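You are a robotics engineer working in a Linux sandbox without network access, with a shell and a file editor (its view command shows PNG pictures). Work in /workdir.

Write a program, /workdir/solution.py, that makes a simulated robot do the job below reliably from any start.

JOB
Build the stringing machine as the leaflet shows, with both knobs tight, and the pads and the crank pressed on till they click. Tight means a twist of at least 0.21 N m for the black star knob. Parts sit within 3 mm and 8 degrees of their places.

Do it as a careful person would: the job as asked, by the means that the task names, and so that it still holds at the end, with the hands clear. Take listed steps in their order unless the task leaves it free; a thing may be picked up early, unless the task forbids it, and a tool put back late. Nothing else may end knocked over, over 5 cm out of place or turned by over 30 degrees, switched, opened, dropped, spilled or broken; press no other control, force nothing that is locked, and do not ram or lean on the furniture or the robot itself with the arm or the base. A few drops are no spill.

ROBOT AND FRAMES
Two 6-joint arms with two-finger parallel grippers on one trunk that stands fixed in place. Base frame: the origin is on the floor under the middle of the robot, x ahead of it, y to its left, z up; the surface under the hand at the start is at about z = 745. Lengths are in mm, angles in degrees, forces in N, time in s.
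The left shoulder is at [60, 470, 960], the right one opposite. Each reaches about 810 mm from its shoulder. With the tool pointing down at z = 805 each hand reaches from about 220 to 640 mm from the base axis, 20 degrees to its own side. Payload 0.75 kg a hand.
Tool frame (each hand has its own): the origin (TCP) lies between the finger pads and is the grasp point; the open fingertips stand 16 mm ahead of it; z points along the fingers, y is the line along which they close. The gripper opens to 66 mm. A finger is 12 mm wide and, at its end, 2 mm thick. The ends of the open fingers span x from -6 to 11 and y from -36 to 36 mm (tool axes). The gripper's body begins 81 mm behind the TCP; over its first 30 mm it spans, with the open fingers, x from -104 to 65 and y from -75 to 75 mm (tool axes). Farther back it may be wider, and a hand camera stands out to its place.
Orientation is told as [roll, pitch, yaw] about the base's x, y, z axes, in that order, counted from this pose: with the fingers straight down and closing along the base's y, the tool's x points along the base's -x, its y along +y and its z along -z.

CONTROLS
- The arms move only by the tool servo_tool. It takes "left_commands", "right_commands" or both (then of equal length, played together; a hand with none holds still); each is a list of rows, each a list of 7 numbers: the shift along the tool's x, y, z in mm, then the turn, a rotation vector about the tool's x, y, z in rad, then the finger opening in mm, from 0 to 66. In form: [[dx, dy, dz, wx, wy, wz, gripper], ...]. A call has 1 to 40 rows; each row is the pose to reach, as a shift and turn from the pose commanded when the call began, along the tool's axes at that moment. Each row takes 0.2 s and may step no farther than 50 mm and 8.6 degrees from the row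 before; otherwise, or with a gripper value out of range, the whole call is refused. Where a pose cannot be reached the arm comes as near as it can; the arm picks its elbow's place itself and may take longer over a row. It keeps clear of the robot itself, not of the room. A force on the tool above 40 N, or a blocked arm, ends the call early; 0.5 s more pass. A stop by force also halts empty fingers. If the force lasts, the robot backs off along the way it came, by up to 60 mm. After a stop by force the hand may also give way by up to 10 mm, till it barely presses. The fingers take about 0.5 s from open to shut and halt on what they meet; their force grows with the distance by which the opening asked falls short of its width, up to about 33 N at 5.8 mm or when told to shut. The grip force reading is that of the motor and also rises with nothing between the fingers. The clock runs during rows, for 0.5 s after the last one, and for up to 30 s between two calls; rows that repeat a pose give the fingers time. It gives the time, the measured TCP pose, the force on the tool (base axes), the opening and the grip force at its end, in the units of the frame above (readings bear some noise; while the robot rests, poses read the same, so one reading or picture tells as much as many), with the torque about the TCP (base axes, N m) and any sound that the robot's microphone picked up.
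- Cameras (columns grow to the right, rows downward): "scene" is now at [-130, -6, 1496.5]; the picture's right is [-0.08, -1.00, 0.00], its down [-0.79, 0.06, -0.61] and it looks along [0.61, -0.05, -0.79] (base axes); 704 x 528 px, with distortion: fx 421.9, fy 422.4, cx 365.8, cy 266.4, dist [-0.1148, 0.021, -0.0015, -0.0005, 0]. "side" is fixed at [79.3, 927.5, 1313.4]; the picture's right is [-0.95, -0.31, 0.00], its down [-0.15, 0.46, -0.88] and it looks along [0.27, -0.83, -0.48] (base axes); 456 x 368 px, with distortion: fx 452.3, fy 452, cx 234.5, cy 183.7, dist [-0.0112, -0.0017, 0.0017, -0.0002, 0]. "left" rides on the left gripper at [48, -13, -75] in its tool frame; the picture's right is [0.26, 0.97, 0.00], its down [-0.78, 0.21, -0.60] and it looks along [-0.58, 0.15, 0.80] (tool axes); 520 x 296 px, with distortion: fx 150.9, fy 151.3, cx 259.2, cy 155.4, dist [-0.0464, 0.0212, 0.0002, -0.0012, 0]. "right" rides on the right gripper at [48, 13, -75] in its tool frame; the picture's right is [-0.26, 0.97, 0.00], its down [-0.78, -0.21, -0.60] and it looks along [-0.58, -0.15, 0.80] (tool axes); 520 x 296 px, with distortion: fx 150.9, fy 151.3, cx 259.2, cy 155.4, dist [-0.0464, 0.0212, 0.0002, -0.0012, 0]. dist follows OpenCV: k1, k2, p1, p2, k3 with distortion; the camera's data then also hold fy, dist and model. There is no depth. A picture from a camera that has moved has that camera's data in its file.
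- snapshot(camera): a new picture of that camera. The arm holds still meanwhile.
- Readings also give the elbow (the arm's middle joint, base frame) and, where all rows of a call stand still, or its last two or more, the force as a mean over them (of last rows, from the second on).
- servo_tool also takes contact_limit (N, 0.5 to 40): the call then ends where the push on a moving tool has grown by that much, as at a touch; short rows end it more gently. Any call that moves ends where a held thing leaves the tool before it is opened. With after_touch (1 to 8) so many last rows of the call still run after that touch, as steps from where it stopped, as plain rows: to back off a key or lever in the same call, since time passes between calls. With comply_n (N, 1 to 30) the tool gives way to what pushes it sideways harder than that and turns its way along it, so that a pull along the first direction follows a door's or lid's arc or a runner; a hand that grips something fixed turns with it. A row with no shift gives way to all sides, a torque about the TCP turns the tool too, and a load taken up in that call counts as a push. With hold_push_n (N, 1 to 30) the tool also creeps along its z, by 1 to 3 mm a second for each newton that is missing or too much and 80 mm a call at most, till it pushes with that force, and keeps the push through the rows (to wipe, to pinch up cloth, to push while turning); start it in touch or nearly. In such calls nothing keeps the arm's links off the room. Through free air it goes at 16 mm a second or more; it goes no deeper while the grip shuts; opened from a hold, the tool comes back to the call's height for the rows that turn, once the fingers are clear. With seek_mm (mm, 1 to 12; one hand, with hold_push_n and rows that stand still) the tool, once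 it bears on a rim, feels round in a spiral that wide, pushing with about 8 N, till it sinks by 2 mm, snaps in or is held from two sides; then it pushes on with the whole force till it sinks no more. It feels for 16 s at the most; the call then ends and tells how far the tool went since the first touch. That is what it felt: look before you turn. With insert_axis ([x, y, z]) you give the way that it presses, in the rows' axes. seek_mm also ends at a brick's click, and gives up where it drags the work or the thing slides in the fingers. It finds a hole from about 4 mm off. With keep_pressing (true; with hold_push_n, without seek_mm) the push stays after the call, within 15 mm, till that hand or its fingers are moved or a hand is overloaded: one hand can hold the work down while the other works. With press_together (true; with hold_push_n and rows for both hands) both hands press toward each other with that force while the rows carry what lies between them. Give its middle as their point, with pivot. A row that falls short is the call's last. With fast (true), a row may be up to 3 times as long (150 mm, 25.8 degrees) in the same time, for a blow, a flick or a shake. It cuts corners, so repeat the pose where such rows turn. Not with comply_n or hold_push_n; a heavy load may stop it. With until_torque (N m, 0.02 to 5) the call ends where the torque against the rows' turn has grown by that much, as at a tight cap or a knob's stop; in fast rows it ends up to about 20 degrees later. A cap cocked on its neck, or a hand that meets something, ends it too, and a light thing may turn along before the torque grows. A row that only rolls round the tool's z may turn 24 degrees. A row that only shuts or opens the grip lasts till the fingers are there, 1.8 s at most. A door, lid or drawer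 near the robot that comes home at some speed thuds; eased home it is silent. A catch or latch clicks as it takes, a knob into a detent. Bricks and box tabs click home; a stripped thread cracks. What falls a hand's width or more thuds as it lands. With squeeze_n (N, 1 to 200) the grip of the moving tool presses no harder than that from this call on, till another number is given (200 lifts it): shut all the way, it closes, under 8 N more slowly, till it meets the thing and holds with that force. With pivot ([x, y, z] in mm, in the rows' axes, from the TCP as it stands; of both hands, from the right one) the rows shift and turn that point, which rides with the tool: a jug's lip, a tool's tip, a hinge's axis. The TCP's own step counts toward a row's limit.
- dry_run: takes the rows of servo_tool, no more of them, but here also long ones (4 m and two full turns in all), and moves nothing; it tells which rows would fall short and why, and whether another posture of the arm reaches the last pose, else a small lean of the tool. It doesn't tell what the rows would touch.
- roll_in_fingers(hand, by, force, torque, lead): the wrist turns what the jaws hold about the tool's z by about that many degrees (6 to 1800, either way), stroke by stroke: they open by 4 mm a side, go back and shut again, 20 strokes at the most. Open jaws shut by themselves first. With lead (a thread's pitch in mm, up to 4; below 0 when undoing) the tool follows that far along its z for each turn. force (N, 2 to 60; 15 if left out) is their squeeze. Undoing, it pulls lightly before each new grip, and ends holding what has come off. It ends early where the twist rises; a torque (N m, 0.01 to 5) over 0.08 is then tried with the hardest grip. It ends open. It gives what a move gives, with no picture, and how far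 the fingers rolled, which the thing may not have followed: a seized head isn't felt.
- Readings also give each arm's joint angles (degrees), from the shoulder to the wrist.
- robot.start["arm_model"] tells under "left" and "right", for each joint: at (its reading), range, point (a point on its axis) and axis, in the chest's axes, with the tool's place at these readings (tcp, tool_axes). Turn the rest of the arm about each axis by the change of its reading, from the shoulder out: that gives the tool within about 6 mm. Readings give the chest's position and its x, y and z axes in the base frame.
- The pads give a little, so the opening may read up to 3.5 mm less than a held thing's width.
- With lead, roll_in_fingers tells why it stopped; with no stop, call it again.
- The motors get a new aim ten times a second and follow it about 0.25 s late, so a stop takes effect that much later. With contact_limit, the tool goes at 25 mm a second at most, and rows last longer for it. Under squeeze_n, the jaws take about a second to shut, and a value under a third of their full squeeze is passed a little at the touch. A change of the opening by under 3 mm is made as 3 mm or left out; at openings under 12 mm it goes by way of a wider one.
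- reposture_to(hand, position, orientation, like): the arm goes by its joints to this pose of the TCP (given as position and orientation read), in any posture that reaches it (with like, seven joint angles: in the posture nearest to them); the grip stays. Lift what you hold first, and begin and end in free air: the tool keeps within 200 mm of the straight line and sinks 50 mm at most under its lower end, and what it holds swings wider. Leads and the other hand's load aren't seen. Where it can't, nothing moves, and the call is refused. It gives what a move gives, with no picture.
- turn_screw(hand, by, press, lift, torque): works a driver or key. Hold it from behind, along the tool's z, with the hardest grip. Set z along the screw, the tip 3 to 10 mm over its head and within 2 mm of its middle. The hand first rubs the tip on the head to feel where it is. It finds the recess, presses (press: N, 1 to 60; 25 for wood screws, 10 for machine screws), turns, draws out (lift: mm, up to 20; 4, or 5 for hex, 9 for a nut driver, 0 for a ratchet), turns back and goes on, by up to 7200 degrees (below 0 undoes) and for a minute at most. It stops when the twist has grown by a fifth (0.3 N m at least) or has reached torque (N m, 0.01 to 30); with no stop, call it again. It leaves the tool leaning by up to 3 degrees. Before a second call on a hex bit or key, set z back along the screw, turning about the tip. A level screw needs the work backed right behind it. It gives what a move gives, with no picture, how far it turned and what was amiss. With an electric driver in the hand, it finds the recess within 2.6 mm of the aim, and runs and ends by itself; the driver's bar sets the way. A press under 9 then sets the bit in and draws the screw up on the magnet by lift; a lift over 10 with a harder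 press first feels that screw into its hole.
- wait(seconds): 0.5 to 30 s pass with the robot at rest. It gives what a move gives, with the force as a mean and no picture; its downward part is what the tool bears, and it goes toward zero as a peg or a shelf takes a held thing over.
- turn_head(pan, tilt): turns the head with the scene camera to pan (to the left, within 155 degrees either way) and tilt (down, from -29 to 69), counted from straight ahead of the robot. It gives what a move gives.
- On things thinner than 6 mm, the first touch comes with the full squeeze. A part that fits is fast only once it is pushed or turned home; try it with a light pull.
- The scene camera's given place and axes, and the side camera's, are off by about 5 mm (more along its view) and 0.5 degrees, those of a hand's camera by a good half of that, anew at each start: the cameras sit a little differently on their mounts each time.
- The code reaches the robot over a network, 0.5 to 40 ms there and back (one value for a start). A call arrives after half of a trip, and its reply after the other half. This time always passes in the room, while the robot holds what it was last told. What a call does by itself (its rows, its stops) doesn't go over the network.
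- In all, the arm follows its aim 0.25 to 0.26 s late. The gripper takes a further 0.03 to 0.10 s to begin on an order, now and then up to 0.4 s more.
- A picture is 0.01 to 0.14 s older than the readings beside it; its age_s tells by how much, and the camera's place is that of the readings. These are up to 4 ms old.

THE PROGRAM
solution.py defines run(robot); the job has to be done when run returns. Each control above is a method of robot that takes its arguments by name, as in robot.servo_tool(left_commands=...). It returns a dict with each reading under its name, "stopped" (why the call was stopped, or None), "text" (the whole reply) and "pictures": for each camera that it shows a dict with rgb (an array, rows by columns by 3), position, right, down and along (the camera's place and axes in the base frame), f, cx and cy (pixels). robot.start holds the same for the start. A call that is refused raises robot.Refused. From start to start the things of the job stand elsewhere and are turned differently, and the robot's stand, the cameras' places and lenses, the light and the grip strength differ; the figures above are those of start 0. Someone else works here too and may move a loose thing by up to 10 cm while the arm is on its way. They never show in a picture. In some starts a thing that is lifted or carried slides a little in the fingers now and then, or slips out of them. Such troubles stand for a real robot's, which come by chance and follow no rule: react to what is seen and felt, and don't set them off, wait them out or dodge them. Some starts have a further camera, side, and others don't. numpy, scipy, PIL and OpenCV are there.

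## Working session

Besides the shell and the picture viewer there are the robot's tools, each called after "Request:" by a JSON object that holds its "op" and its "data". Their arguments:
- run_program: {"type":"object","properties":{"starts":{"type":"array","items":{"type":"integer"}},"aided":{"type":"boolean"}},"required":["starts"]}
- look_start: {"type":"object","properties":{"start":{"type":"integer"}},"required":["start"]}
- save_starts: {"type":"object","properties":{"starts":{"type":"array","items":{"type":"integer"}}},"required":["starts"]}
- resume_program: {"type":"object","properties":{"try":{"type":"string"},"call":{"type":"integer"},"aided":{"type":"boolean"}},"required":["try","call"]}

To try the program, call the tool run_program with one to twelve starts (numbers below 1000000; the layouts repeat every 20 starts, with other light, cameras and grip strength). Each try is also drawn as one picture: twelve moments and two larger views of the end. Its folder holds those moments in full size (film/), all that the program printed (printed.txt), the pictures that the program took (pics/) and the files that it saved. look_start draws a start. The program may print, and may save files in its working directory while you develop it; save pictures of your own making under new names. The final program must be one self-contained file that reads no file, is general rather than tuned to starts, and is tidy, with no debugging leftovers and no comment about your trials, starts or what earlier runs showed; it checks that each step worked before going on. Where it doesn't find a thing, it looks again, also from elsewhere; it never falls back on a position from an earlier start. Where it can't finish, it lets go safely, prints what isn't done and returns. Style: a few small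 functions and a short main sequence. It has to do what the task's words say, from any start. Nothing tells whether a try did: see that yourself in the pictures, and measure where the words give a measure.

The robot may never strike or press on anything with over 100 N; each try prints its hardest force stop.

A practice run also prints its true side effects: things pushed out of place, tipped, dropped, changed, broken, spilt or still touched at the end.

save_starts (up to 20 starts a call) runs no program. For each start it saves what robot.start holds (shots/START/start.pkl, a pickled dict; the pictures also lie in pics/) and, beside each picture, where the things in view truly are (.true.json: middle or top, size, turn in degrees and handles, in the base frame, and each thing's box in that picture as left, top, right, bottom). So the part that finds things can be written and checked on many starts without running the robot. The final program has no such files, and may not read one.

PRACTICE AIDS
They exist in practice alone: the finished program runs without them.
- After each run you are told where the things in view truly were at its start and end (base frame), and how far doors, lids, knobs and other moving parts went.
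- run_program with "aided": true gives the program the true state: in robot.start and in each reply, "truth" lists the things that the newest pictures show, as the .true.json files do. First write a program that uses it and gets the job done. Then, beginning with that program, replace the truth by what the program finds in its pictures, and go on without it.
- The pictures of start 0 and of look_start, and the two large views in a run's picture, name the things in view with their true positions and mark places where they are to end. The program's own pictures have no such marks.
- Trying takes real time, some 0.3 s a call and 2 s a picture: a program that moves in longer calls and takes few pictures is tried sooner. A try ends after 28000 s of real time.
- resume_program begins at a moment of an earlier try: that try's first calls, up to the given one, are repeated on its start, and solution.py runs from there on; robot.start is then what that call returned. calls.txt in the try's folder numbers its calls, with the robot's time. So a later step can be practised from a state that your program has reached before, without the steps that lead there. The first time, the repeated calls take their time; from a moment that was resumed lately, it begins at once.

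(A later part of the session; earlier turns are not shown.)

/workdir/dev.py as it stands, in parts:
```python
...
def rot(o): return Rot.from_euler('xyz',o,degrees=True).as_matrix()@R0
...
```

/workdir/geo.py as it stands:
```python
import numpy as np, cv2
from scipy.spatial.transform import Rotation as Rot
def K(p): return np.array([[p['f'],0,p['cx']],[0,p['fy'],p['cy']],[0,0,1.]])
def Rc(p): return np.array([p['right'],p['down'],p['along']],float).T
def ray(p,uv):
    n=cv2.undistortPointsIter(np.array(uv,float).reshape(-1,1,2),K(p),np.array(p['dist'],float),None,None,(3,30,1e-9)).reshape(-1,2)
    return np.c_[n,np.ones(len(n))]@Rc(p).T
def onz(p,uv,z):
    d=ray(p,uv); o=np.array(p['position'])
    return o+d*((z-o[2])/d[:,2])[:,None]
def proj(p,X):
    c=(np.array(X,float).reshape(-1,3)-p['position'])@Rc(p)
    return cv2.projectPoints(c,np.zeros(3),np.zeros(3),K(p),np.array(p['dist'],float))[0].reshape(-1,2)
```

View /workdir/v/p0.png

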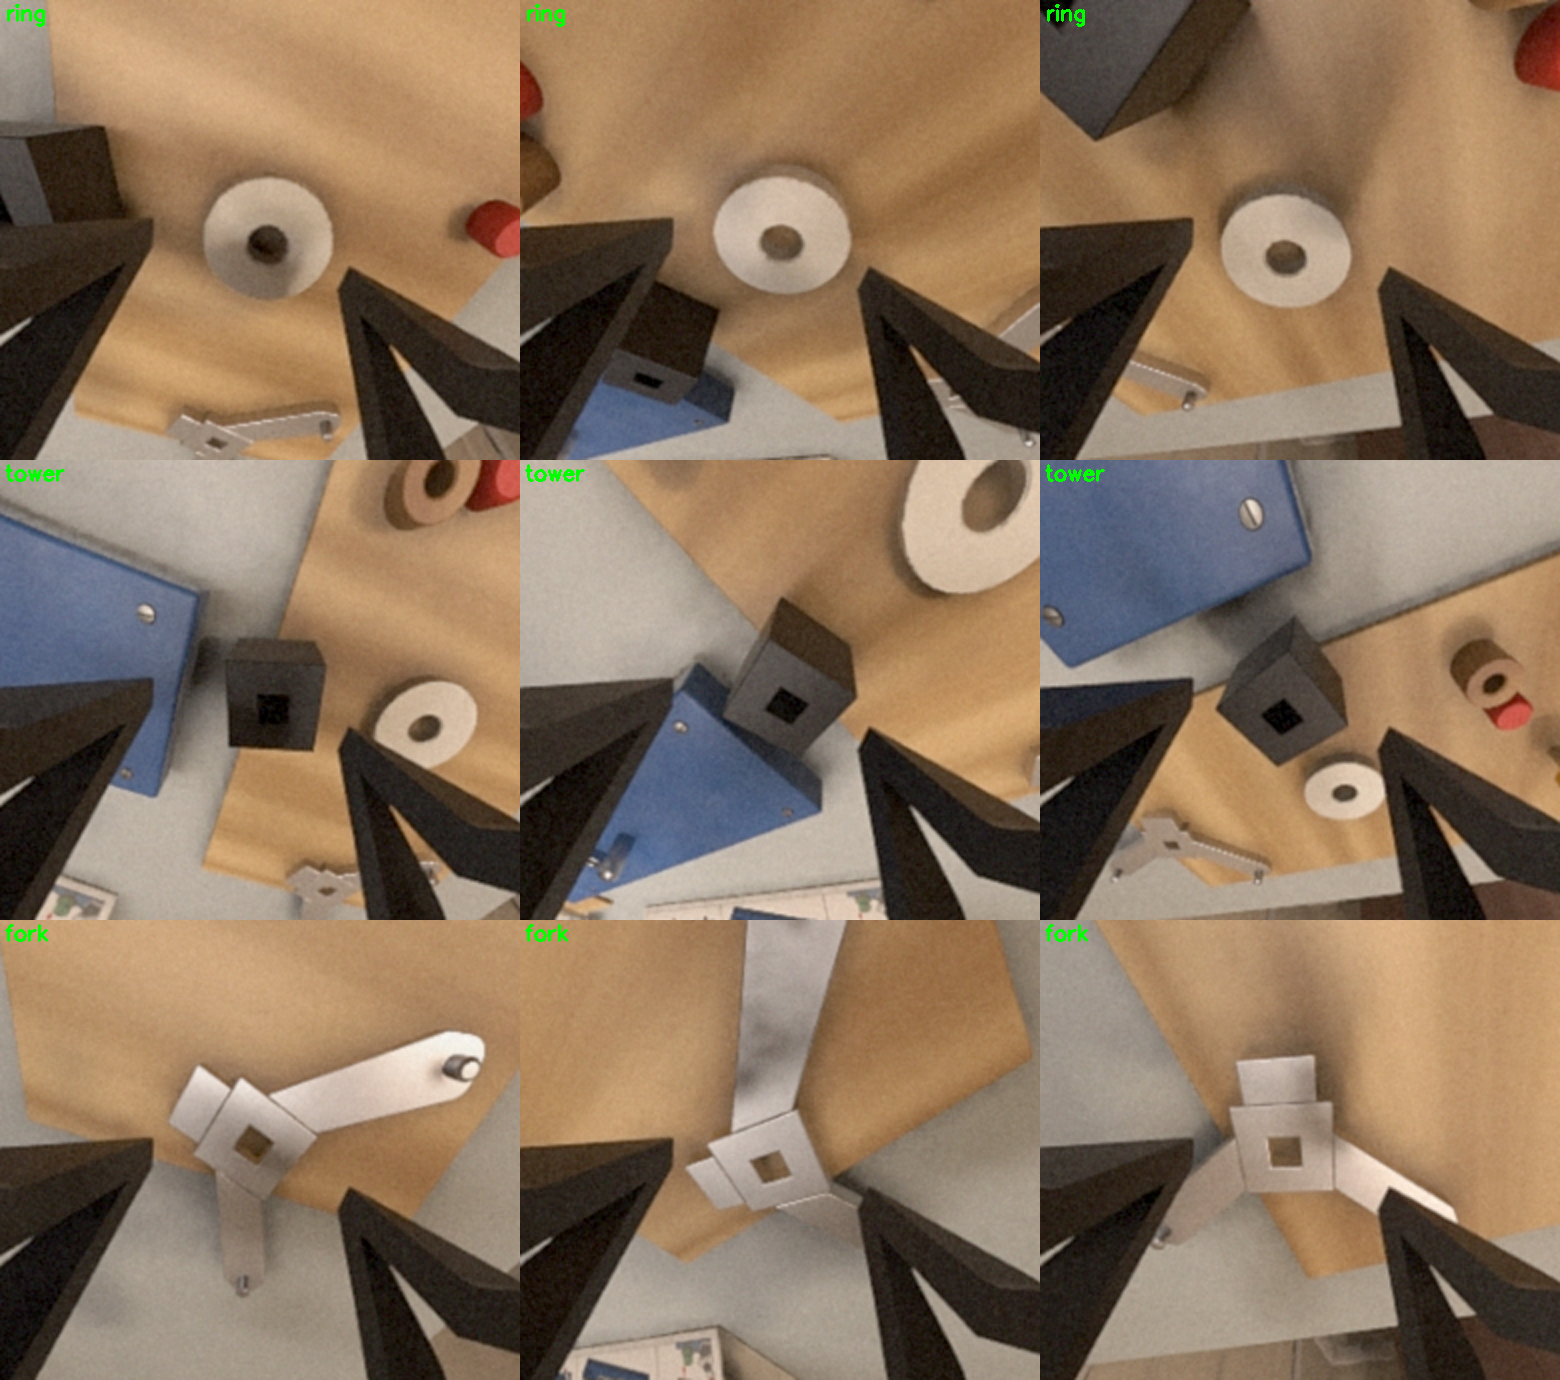

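View /workdir/v/p1.png

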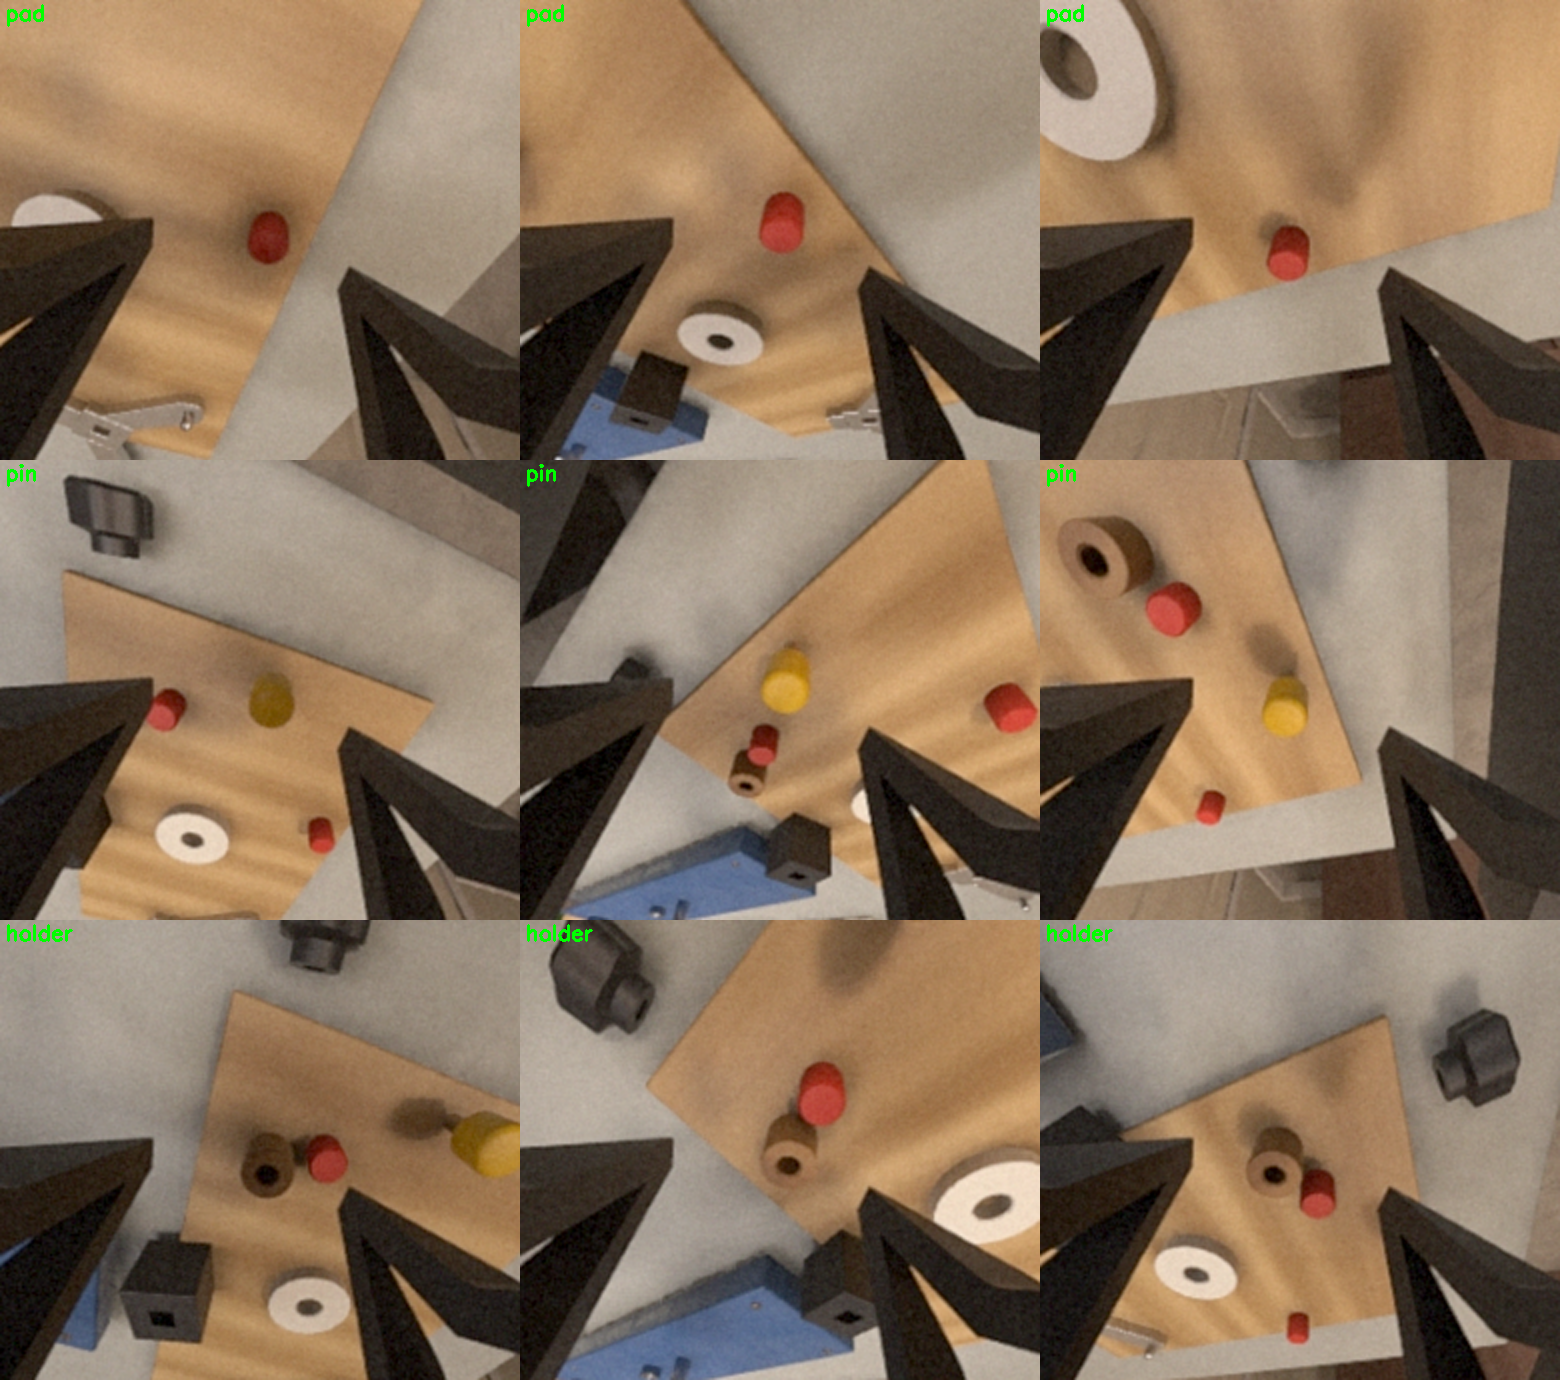

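```bash
cd /workdir; cat > vw.py <<'E'
import cv2,pickle,numpy as np
def tile(im,box,z,tag='',gam=0.75):
    x0,y0,x1,y1=box
    im=im[y0:y1,x0:x1,::-1].astype(float)
    im=(255*(im/255)**gam).astype(np.uint8)
    im=cv2.resize(im,None,fx=z,fy=z,interpolation=cv2.INTER_CUBIC);cv2.putText(im,tag,(5,16),0,.5,(0,255,0),1);return im
def grid(ims,n,fn):
    ims=list(ims)
    while len(ims)%n: ims.append(np.zeros_like(ims[0]))
    cv2.imwrite(fn,np.vstack([np.hstack(ims[i:i+n]) for i in range(0,len(ims),n)]))
E
python3 -c "
from vw import *
L=pickle.load(open('runs/004_start0/log.pkl','rb'))
grid([tile(L[i]['pic']['rgb'],(200,55,330,185),2.5,f'{i} '+L[i]['tag'],.65) for i in [18,19,20,30,31,32,33,34,36,37,38,39,40,45,46,47]],4,'v/a.png')
grid([tile(L[i]['pic']['rgb'],(60,0,460,220),1.6,f'{i} '+L[i]['tag']) for i in [21,24,48,51,52,55]],2,'v/b.png')
"
```

```text
(no output)
```

View /workdir/v/a.png

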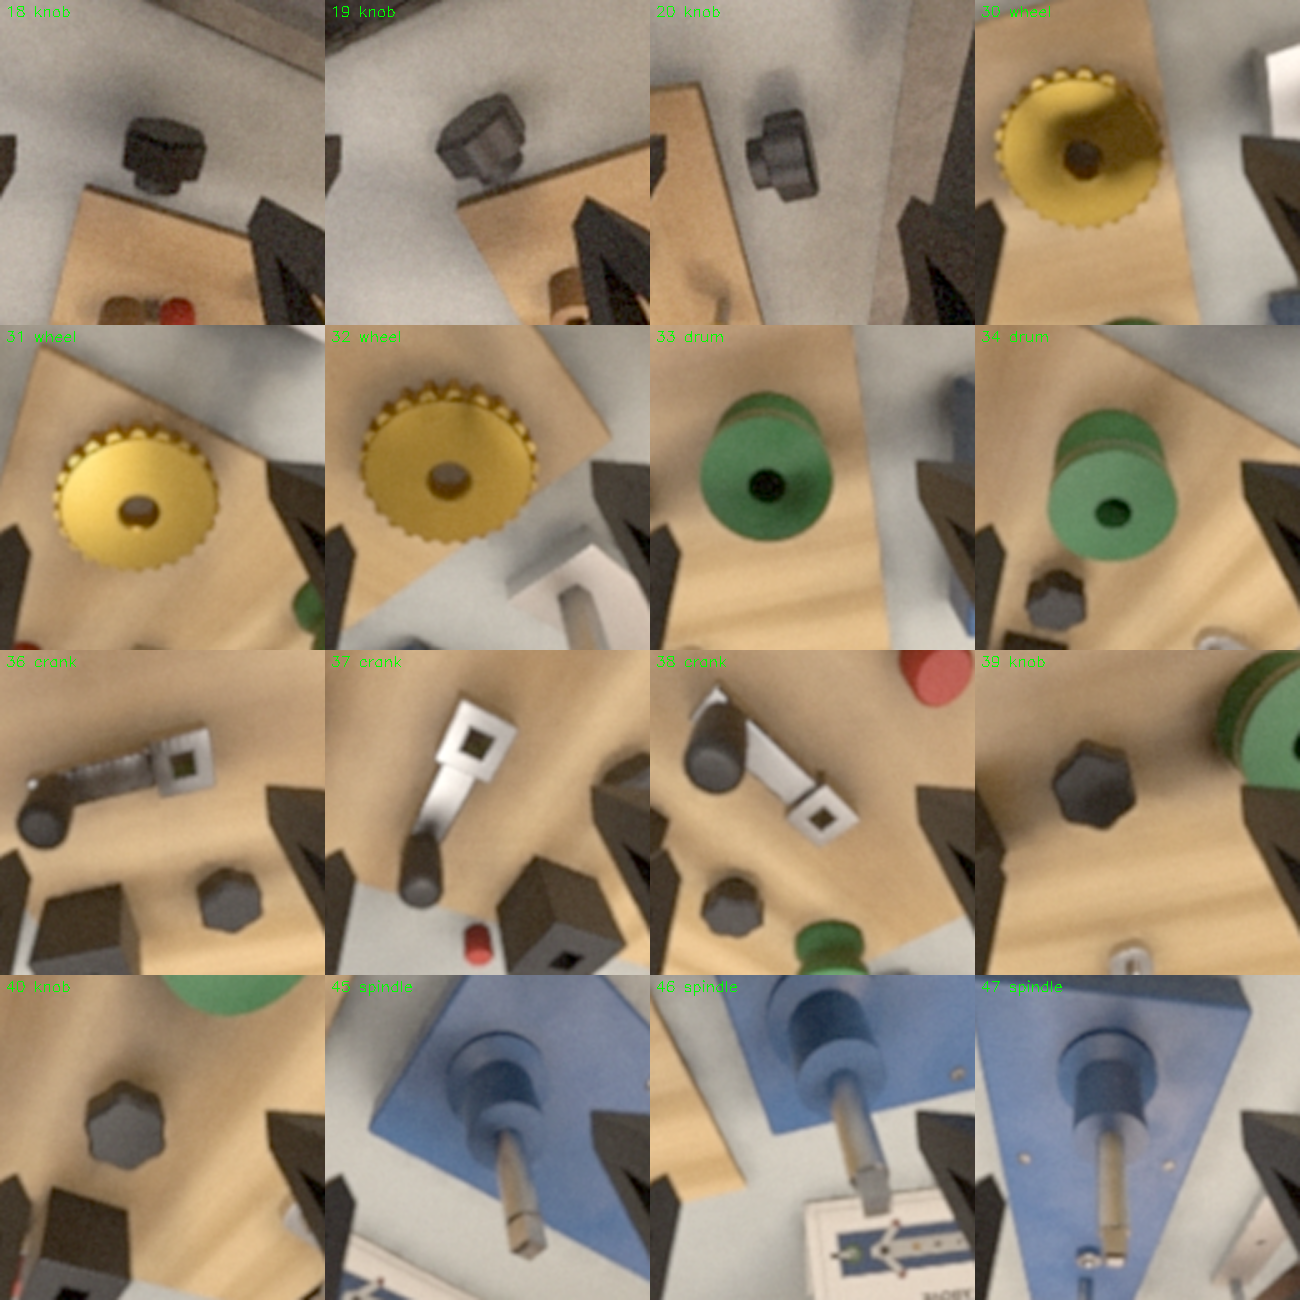

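View /workdir/v/b.png

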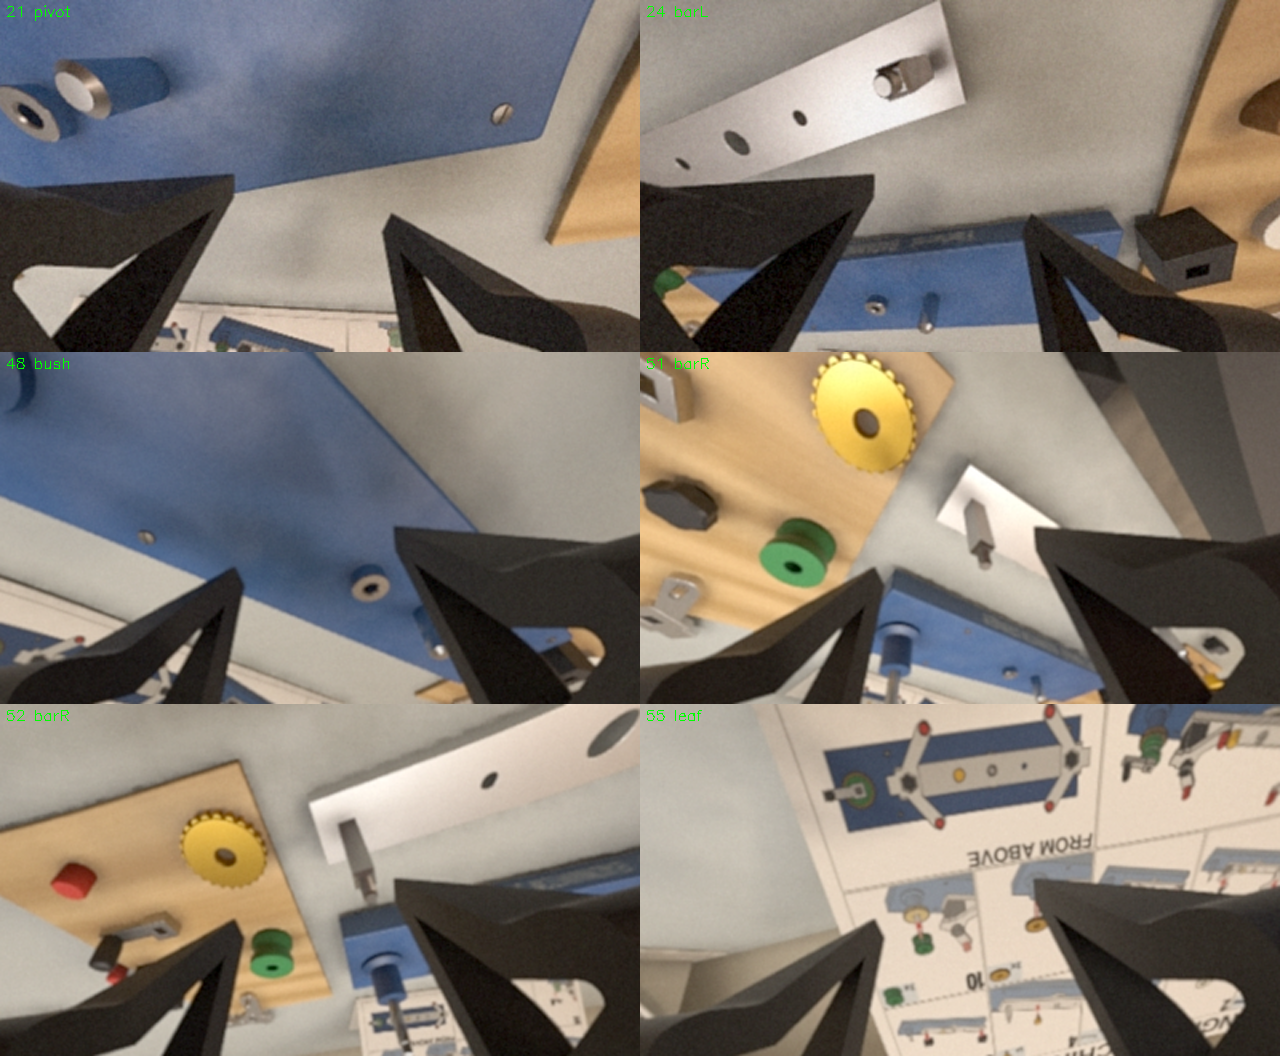

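```bash
cd /workdir; python3 -c "
from vw import *
L=pickle.load(open('runs/004_start0/log.pkl','rb'))
print(len(L),[l['tag'] for l in L[-8:]])
ims=[]
for i in [-7,-5,-3,-1]:
    im=tile(L[i]['pic']['rgb'],(0,60,520,296),1.5,L[i]['tag'],.5)
    ims.append(im)
grid(ims,2,'v/a.png')
for k,v in L[-1]['read'].items():
    if k!='text':print(k,v)
"
```

```text
65 ['leaf', 'gap66', 'gap54', 'gap44', 'gap32', 'gap22', 'gap12', 'gap0']
stopped None
t 287.6
left_position [247.7, 402.1, 1037.7]
left_orientation [8.3, 4.2, 28.7]
left_contact_force [0.3, -0.6, 0.6]
left_mean force [-0.16, -0.16, -0.16]
left_ft_torque [-0.01, -0.01, 0.01]
left_finger_gap 65.9
left_grasp_force 0.1
left_joint angles [21.8, -24.1, 0.0, 118.6, -2.0, 94.6, 50.2]
left_elbow [-2.8, 494.8, 1258.0]
right_position [498.1, -231.3, 943.0]
right_orientation [-0.4, -29.3, 0.1]
right_contact_force [4.8, 3.5, -2.2]
right_mean force [4.7, 3.95, -2.33]
right_ft_torque [0.13, -0.06, -0.01]
right_finger_gap 0.0
right_grasp_force 26.2
right_joint angles [35.2, 15.9, 0.0, 96.7, -23.6, 45.5, 48.5]
right_elbow [174.1, -390.1, 1232.1]
right joints allow a turn about the tool's z of [120.0, -220.0]
chest position [0.3, 0.1, 960.2]
chest axes [[1.0, 0.0, 0.0], [0.0, 1.0, 0.0], [0.0, 0.0, 1.0]]
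head pan, tilt [-4.4, 52.1]
stops so far 1, the hardest at 52 N
```

View /workdir/v/a.png

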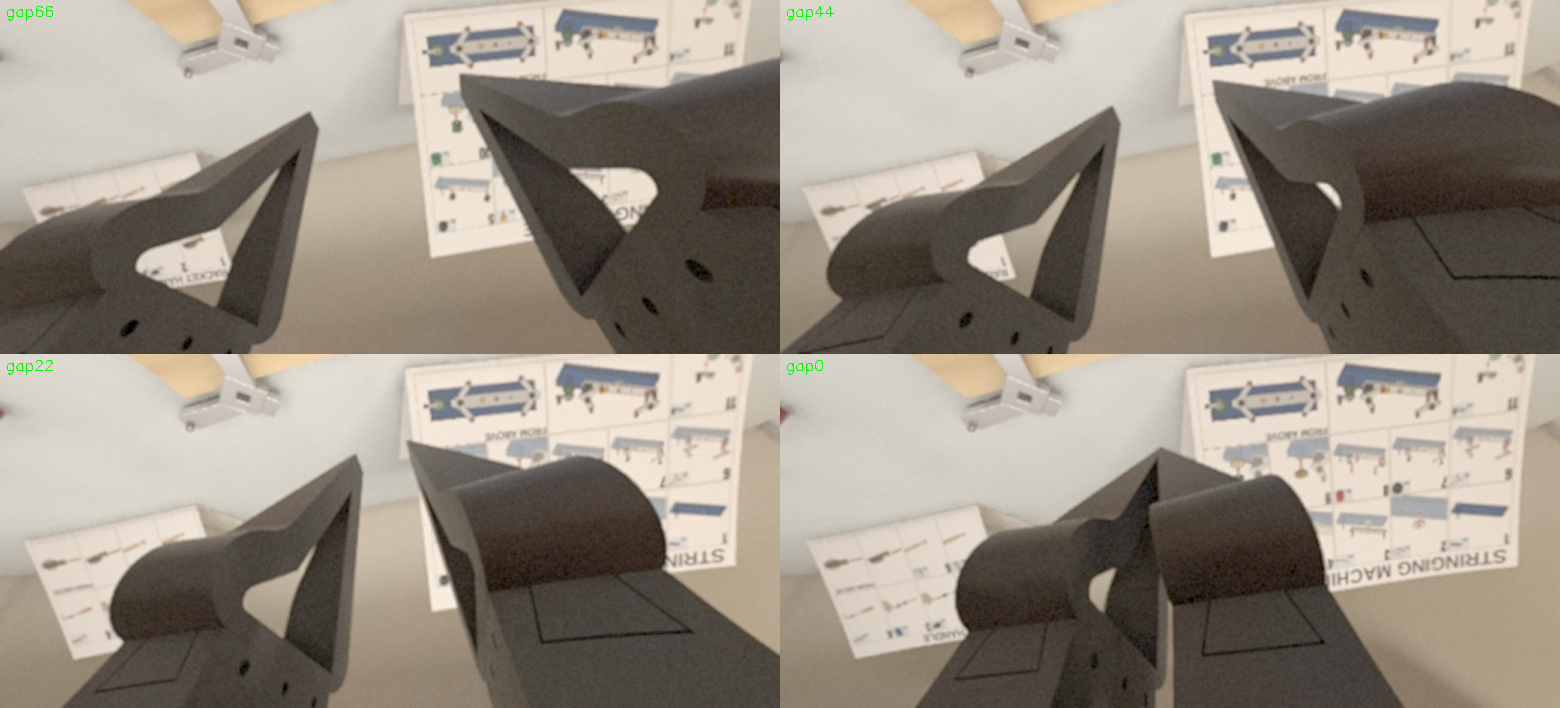

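```bash
cd /workdir; cat > t1.py <<'E'
from geo import *
import pickle
from scipy.optimize import least_squares
np.set_printoptions(precision=1,suppress=True)
L=pickle.load(open('runs/004_start0/log.pkl','rb'))
l=L[-1];p=l['pic']
from dev import rot
R=rot(l['read']['right_orientation']);t=np.array(l['read']['right_position'])
print(R.T@(p['position']-t), (R.T@Rc(p)).T.round(3).tolist())
c=dict(p);c['position']=np.array([48,13,-75.]);
M=R.T@Rc(p);c['right'],c['down'],c['along']=M.T
org={66:(0,0),44:(780,0),22:(0,354),0:(780,354)}
def tri(name,obs):
    def f(x):
        r=[]
        for sg,g,u,v in obs:
            uv=np.array([(u-org[g][0]+.5)/1.5-.5,(v-org[g][1]+.5)/1.5-.5+60])
            r+=list(proj(c,[x[0],sg*(x[1]+g/2),x[2]])[0]-uv)
        return r
    s=least_squares(f,[0,5,0.]);print(name,s.x,np.abs(s.fun).max().round(1))
tri('tipA',[(-1,66,310,112),(-1,44,1113,106),(-1,22,356,455),(1,66,461,73),(1,44,1214,82),(1,22,408,441)])
tri('tipB',[(-1,66,319,130),(-1,44,1120,124),(-1,22,362,473),(1,66,461,94)])
tri('innerbase far',[(-1,66,279,325),(-1,44,1092,318),(-1,22,349,672)])
tri('win apex',[(-1,66,297,150),(-1,44,1104,143),(-1,22,351,492),(1,66,483,112),(1,44,1228,112)])
tri('win base far',[(-1,66,258,326),(-1,44,1075,321),(-1,22,332,672),(1,66,582,293),(1,44,1308,297)])
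tri('kink',[(-1,66,205,190),(-1,44,1032,181),(-1,22,299,527),(1,66,556,117),(1,44,1282,129)])
tri('kinkouter',[(-1,66,178,179),(-1,44,1005,171),(-1,22,272,514),(1,66,612,87)][:3])
tri('cyl inner base',[(-1,66,104,290),(-1,44,943,283),(-1,22,224,627),(1,66,700,209),(1,44,1364,221),(1,22,489,591)])
tri('cyl outer base',[(-1,44,843,298),(-1,22,125,641),(-1,0,968,630),(1,22,664,571),(1,0,1324,585)])
tri('cyl top outer',[(1,44,1460,82),(1,22,580,457),(1,0,1275,476)])
tri('cyl top inner',[(1,66,625,101),(1,44,1305,120),(1,22,448,491),(1,0,1152,507)])
tri('rect1',[(1,44,1455,278),(1,22,541,642),(1,0,1203,655)])
tri('hole1',[(-1,66,129,328),(-1,44,965,320),(-1,22,244,667),(1,66,699,270),(1,44,1366,277)])
tri('hole2',[(-1,66,187,343),(-1,44,1015,338),(-1,22,285,688),(1,66,650,306)])
E
python3 t1.py
```

```text
[ 48.4  11.7 -75.4] [[-0.255, 0.967, -0.0], [-0.776, -0.205, -0.596], [-0.577, -0.152, 0.803]]
tipA [10.4  0.  12.9] 0.9
tipB [ 2.2 -0.5 11.2] 1.4
innerbase far [-22.3   6.1 -54.2] 1.6
win apex [ 6.1  1.  -8.4] 2.5
win base far [-13.7   6.2 -56.5] 1.8
kink [ 20.2   5.  -39.4] 3.9
kinkouter [ 26.9   4.3 -42.9] 0.8
cyl inner base [ 21.3   6.7 -60.4] 4.5
cyl outer base [ 21.4  24.6 -60.7] 2.9
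cyl top outer [ 29.   22.9 -48.7] 0.3
cyl top inner [ 28.8   5.2 -49.7] 3.6
rect1 [ 21.4   9.8 -66.3] 1.8
hole1 [ 14.9   6.2 -63.5] 3.6
hole2 [  3.7   5.9 -63.5] 3.1
```

```bash
cd /workdir; cat > t1.py <<'E'
from geo import *
import pickle
from dev import rot
np.set_printoptions(precision=2,suppress=True)
for i in range(0,20,3):
    s=pickle.load(open(f'shots/{i}/start.pkl','rb'))
    for h in ('left','right'):
        p=s['pictures'][h];R=rot(s[h+'_orientation']);t=np.array(s[h+'_position'])
        print(i,h,R.T@(p['position']-t),(R.T@Rc(p)).T.round(3).tolist(),p['f'],p['fy'],p['cx'],p['cy'],p['dist'].tolist(),p['rgb'].shape)
L=pickle.load(open('runs/004_start0/log.pkl','rb'))
for l in L[::8]:
    h=l['hand'];s=l['read'];p=l['pic'];R=rot(s[h+'_orientation']);t=np.array(s[h+'_position'])
    print(h,R.T@(p['position']-t),(R.T@Rc(p)).T.round(3).tolist(),p['age_s'])
s=pickle.load(open(f'shots/0/start.pkl','rb'));p=s['pictures']['scene']
print(onz(p,[(150,237),(230,232),(220,356),(122,359),(444,225),(533,220),(572,336),(473,346)],754))
print(onz(p,[(314,267),(342,265),(424,261)],773))
print(onz(p,[(201,330)],754))
E
python3 t1.py
```

```text
0 left [ 47.83 -12.83 -74.86] [[0.256, 0.967, 0.001], [-0.776, 0.206, -0.597], [-0.577, 0.152, 0.803]] 150.9 151.3 259.2 155.4 [-0.0464, 0.0212, 0.0002, -0.0012, 0.0] (296, 520, 3)
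0 right [ 48.24  11.68 -75.44] [[-0.256, 0.967, 0.0], [-0.776, -0.205, -0.596], [-0.576, -0.153, 0.803]] 150.9 151.3 259.2 155.4 [-0.0464, 0.0212, 0.0002, -0.0012, 0.0] (296, 520, 3)
3 left [ 48.75 -12.45 -74.22] [[0.257, 0.966, 0.0], [-0.774, 0.206, -0.599], [-0.579, 0.154, 0.801]] 150.9 151.3 259.2 155.4 [-0.0464, 0.0212, 0.0002, -0.0012, 0.0] (296, 520, 3)
3 right [ 47.85  14.08 -75.42] [[-0.254, 0.967, -0.002], [-0.775, -0.204, -0.598], [-0.579, -0.151, 0.801]] 150.9 151.3 259.2 155.4 [-0.0464, 0.0212, 0.0002, -0.0012, 0.0] (296, 520, 3)
6 left [ 48.57 -12.3  -74.79] [[0.255, 0.967, 0.0], [-0.776, 0.205, -0.597], [-0.577, 0.152, 0.802]] 150.9 151.3 259.2 155.4 [-0.0464, 0.0212, 0.0002, -0.0012, 0.0] (296, 520, 3)
6 right [ 47.23  13.28 -75.09] [[-0.255, 0.967, -0.001], [-0.776, -0.205, -0.597], [-0.577, -0.152, 0.802]] 150.9 151.3 259.2 155.4 [-0.0464, 0.0212, 0.0002, -0.0012, 0.0] (296, 520, 3)
9 left [ 48.09 -13.6  -74.46] [[0.257, 0.966, -0.001], [-0.775, 0.206, -0.597], [-0.577, 0.154, 0.802]] 150.9 151.3 259.2 155.4 [-0.0464, 0.0212, 0.0002, -0.0012, 0.0] (296, 520, 3)
9 right [ 49.49  12.13 -75.74] [[-0.256, 0.967, -0.0], [-0.776, -0.205, -0.596], [-0.577, -0.152, 0.803]] 150.9 151.3 259.2 155.4 [-0.0464, 0.0212, 0.0002, -0.0012, 0.0] (296, 520, 3)
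12 left [ 47.76 -12.92 -74.3 ] [[0.257, 0.967, 0.001], [-0.775, 0.206, -0.597], [-0.577, 0.152, 0.802]] 150.9 151.3 259.2 155.4 [-0.0464, 0.0212, 0.0002, -0.0012, 0.0] (296, 520, 3)
12 right [ 48.18  11.78 -75.31] [[-0.257, 0.966, -0.0], [-0.775, -0.206, -0.597], [-0.577, -0.153, 0.802]] 150.9 151.3 259.2 155.4 [-0.0464, 0.0212, 0.0002, -0.0012, 0.0] (296, 520, 3)
15 left [ 48.23 -12.35 -74.51] [[0.256, 0.967, 0.001], [-0.775, 0.206, -0.597], [-0.578, 0.152, 0.802]] 150.9 151.3 259.2 155.4 [-0.0464, 0.0212, 0.0002, -0.0012, 0.0] (296, 520, 3)
15 right [ 46.99  12.32 -75.58] [[-0.256, 0.967, 0.0], [-0.775, -0.206, -0.597], [-0.577, -0.153, 0.802]] 150.9 151.3 259.2 155.4 [-0.0464, 0.0212, 0.0002, -0.0012, 0.0] (296, 520, 3)
18 left [ 48.92 -12.77 -74.37] [[0.256, 0.967, 0.0], [-0.774, 0.205, -0.598], [-0.579, 0.153, 0.801]] 150.9 151.3 259.2 155.4 [-0.0464, 0.0212, 0.0002, -0.0012, 0.0] (296, 520, 3)
18 right [ 47.89  14.3  -75.64] [[-0.257, 0.966, 0.0], [-0.774, -0.206, -0.599], [-0.578, -0.154, 0.801]] 150.9 151.3 259.2 155.4 [-0.0464, 0.0212, 0.0002, -0.0012, 0.0] (296, 520, 3)
left [ 48.05 -12.6  -74.46] [[0.255, 0.967, -0.001], [-0.776, 0.204, -0.596], [-0.576, 0.153, 0.803]] 0.017
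left [ 48.   -13.01 -74.55] [[0.256, 0.967, -0.0], [-0.776, 0.205, -0.596], [-0.576, 0.153, 0.803]] 0.04
left [ 48.16 -12.74 -74.3 ] [[0.256, 0.967, 0.001], [-0.775, 0.206, -0.597], [-0.577, 0.152, 0.802]] 0.019
left [ 48.05 -12.46 -74.39] [[0.255, 0.967, 0.0], [-0.776, 0.205, -0.596], [-0.576, 0.152, 0.803]] 0.034
right [ 49.1   12.53 -75.65] [[-0.256, 0.967, 0.0], [-0.776, -0.205, -0.596], [-0.576, -0.153, 0.803]] 0.04
right [ 47.7   11.89 -75.35] [[-0.256, 0.967, 0.0], [-0.775, -0.205, -0.597], [-0.577, -0.154, 0.802]] 0.042
right [ 49.4   12.29 -75.54] [[-0.257, 0.966, -0.0], [-0.776, -0.206, -0.596], [-0.576, -0.153, 0.803]] 0.043
right [ 47.88  12.04 -75.34] [[-0.256, 0.967, 0.0], [-0.777, -0.206, -0.596], [-0.576, -0.152, 0.803]] 0.021
right [ 48.41  11.71 -75.41] [[-0.255, 0.967, -0.0], [-0.776, -0.205, -0.596], [-0.577, -0.152, 0.803]] 0.021
[[ 576.42  465.93  754.  ]
 [ 575.85  267.68  754.  ]
 [ 247.71  249.19  754.  ]
 [ 251.41  448.23  754.  ]
 [ 558.09 -249.75  754.  ]
 [ 559.38 -477.36  754.  ]
 [ 234.59 -454.98  754.  ]
 [ 232.16 -245.51  754.  ]]
[[ 438.36   62.85  773.  ]
 [ 439.18    1.86  773.  ]
 [ 436.39 -178.36  773.  ]]
[[308.53 295.89 754.  ]]
```

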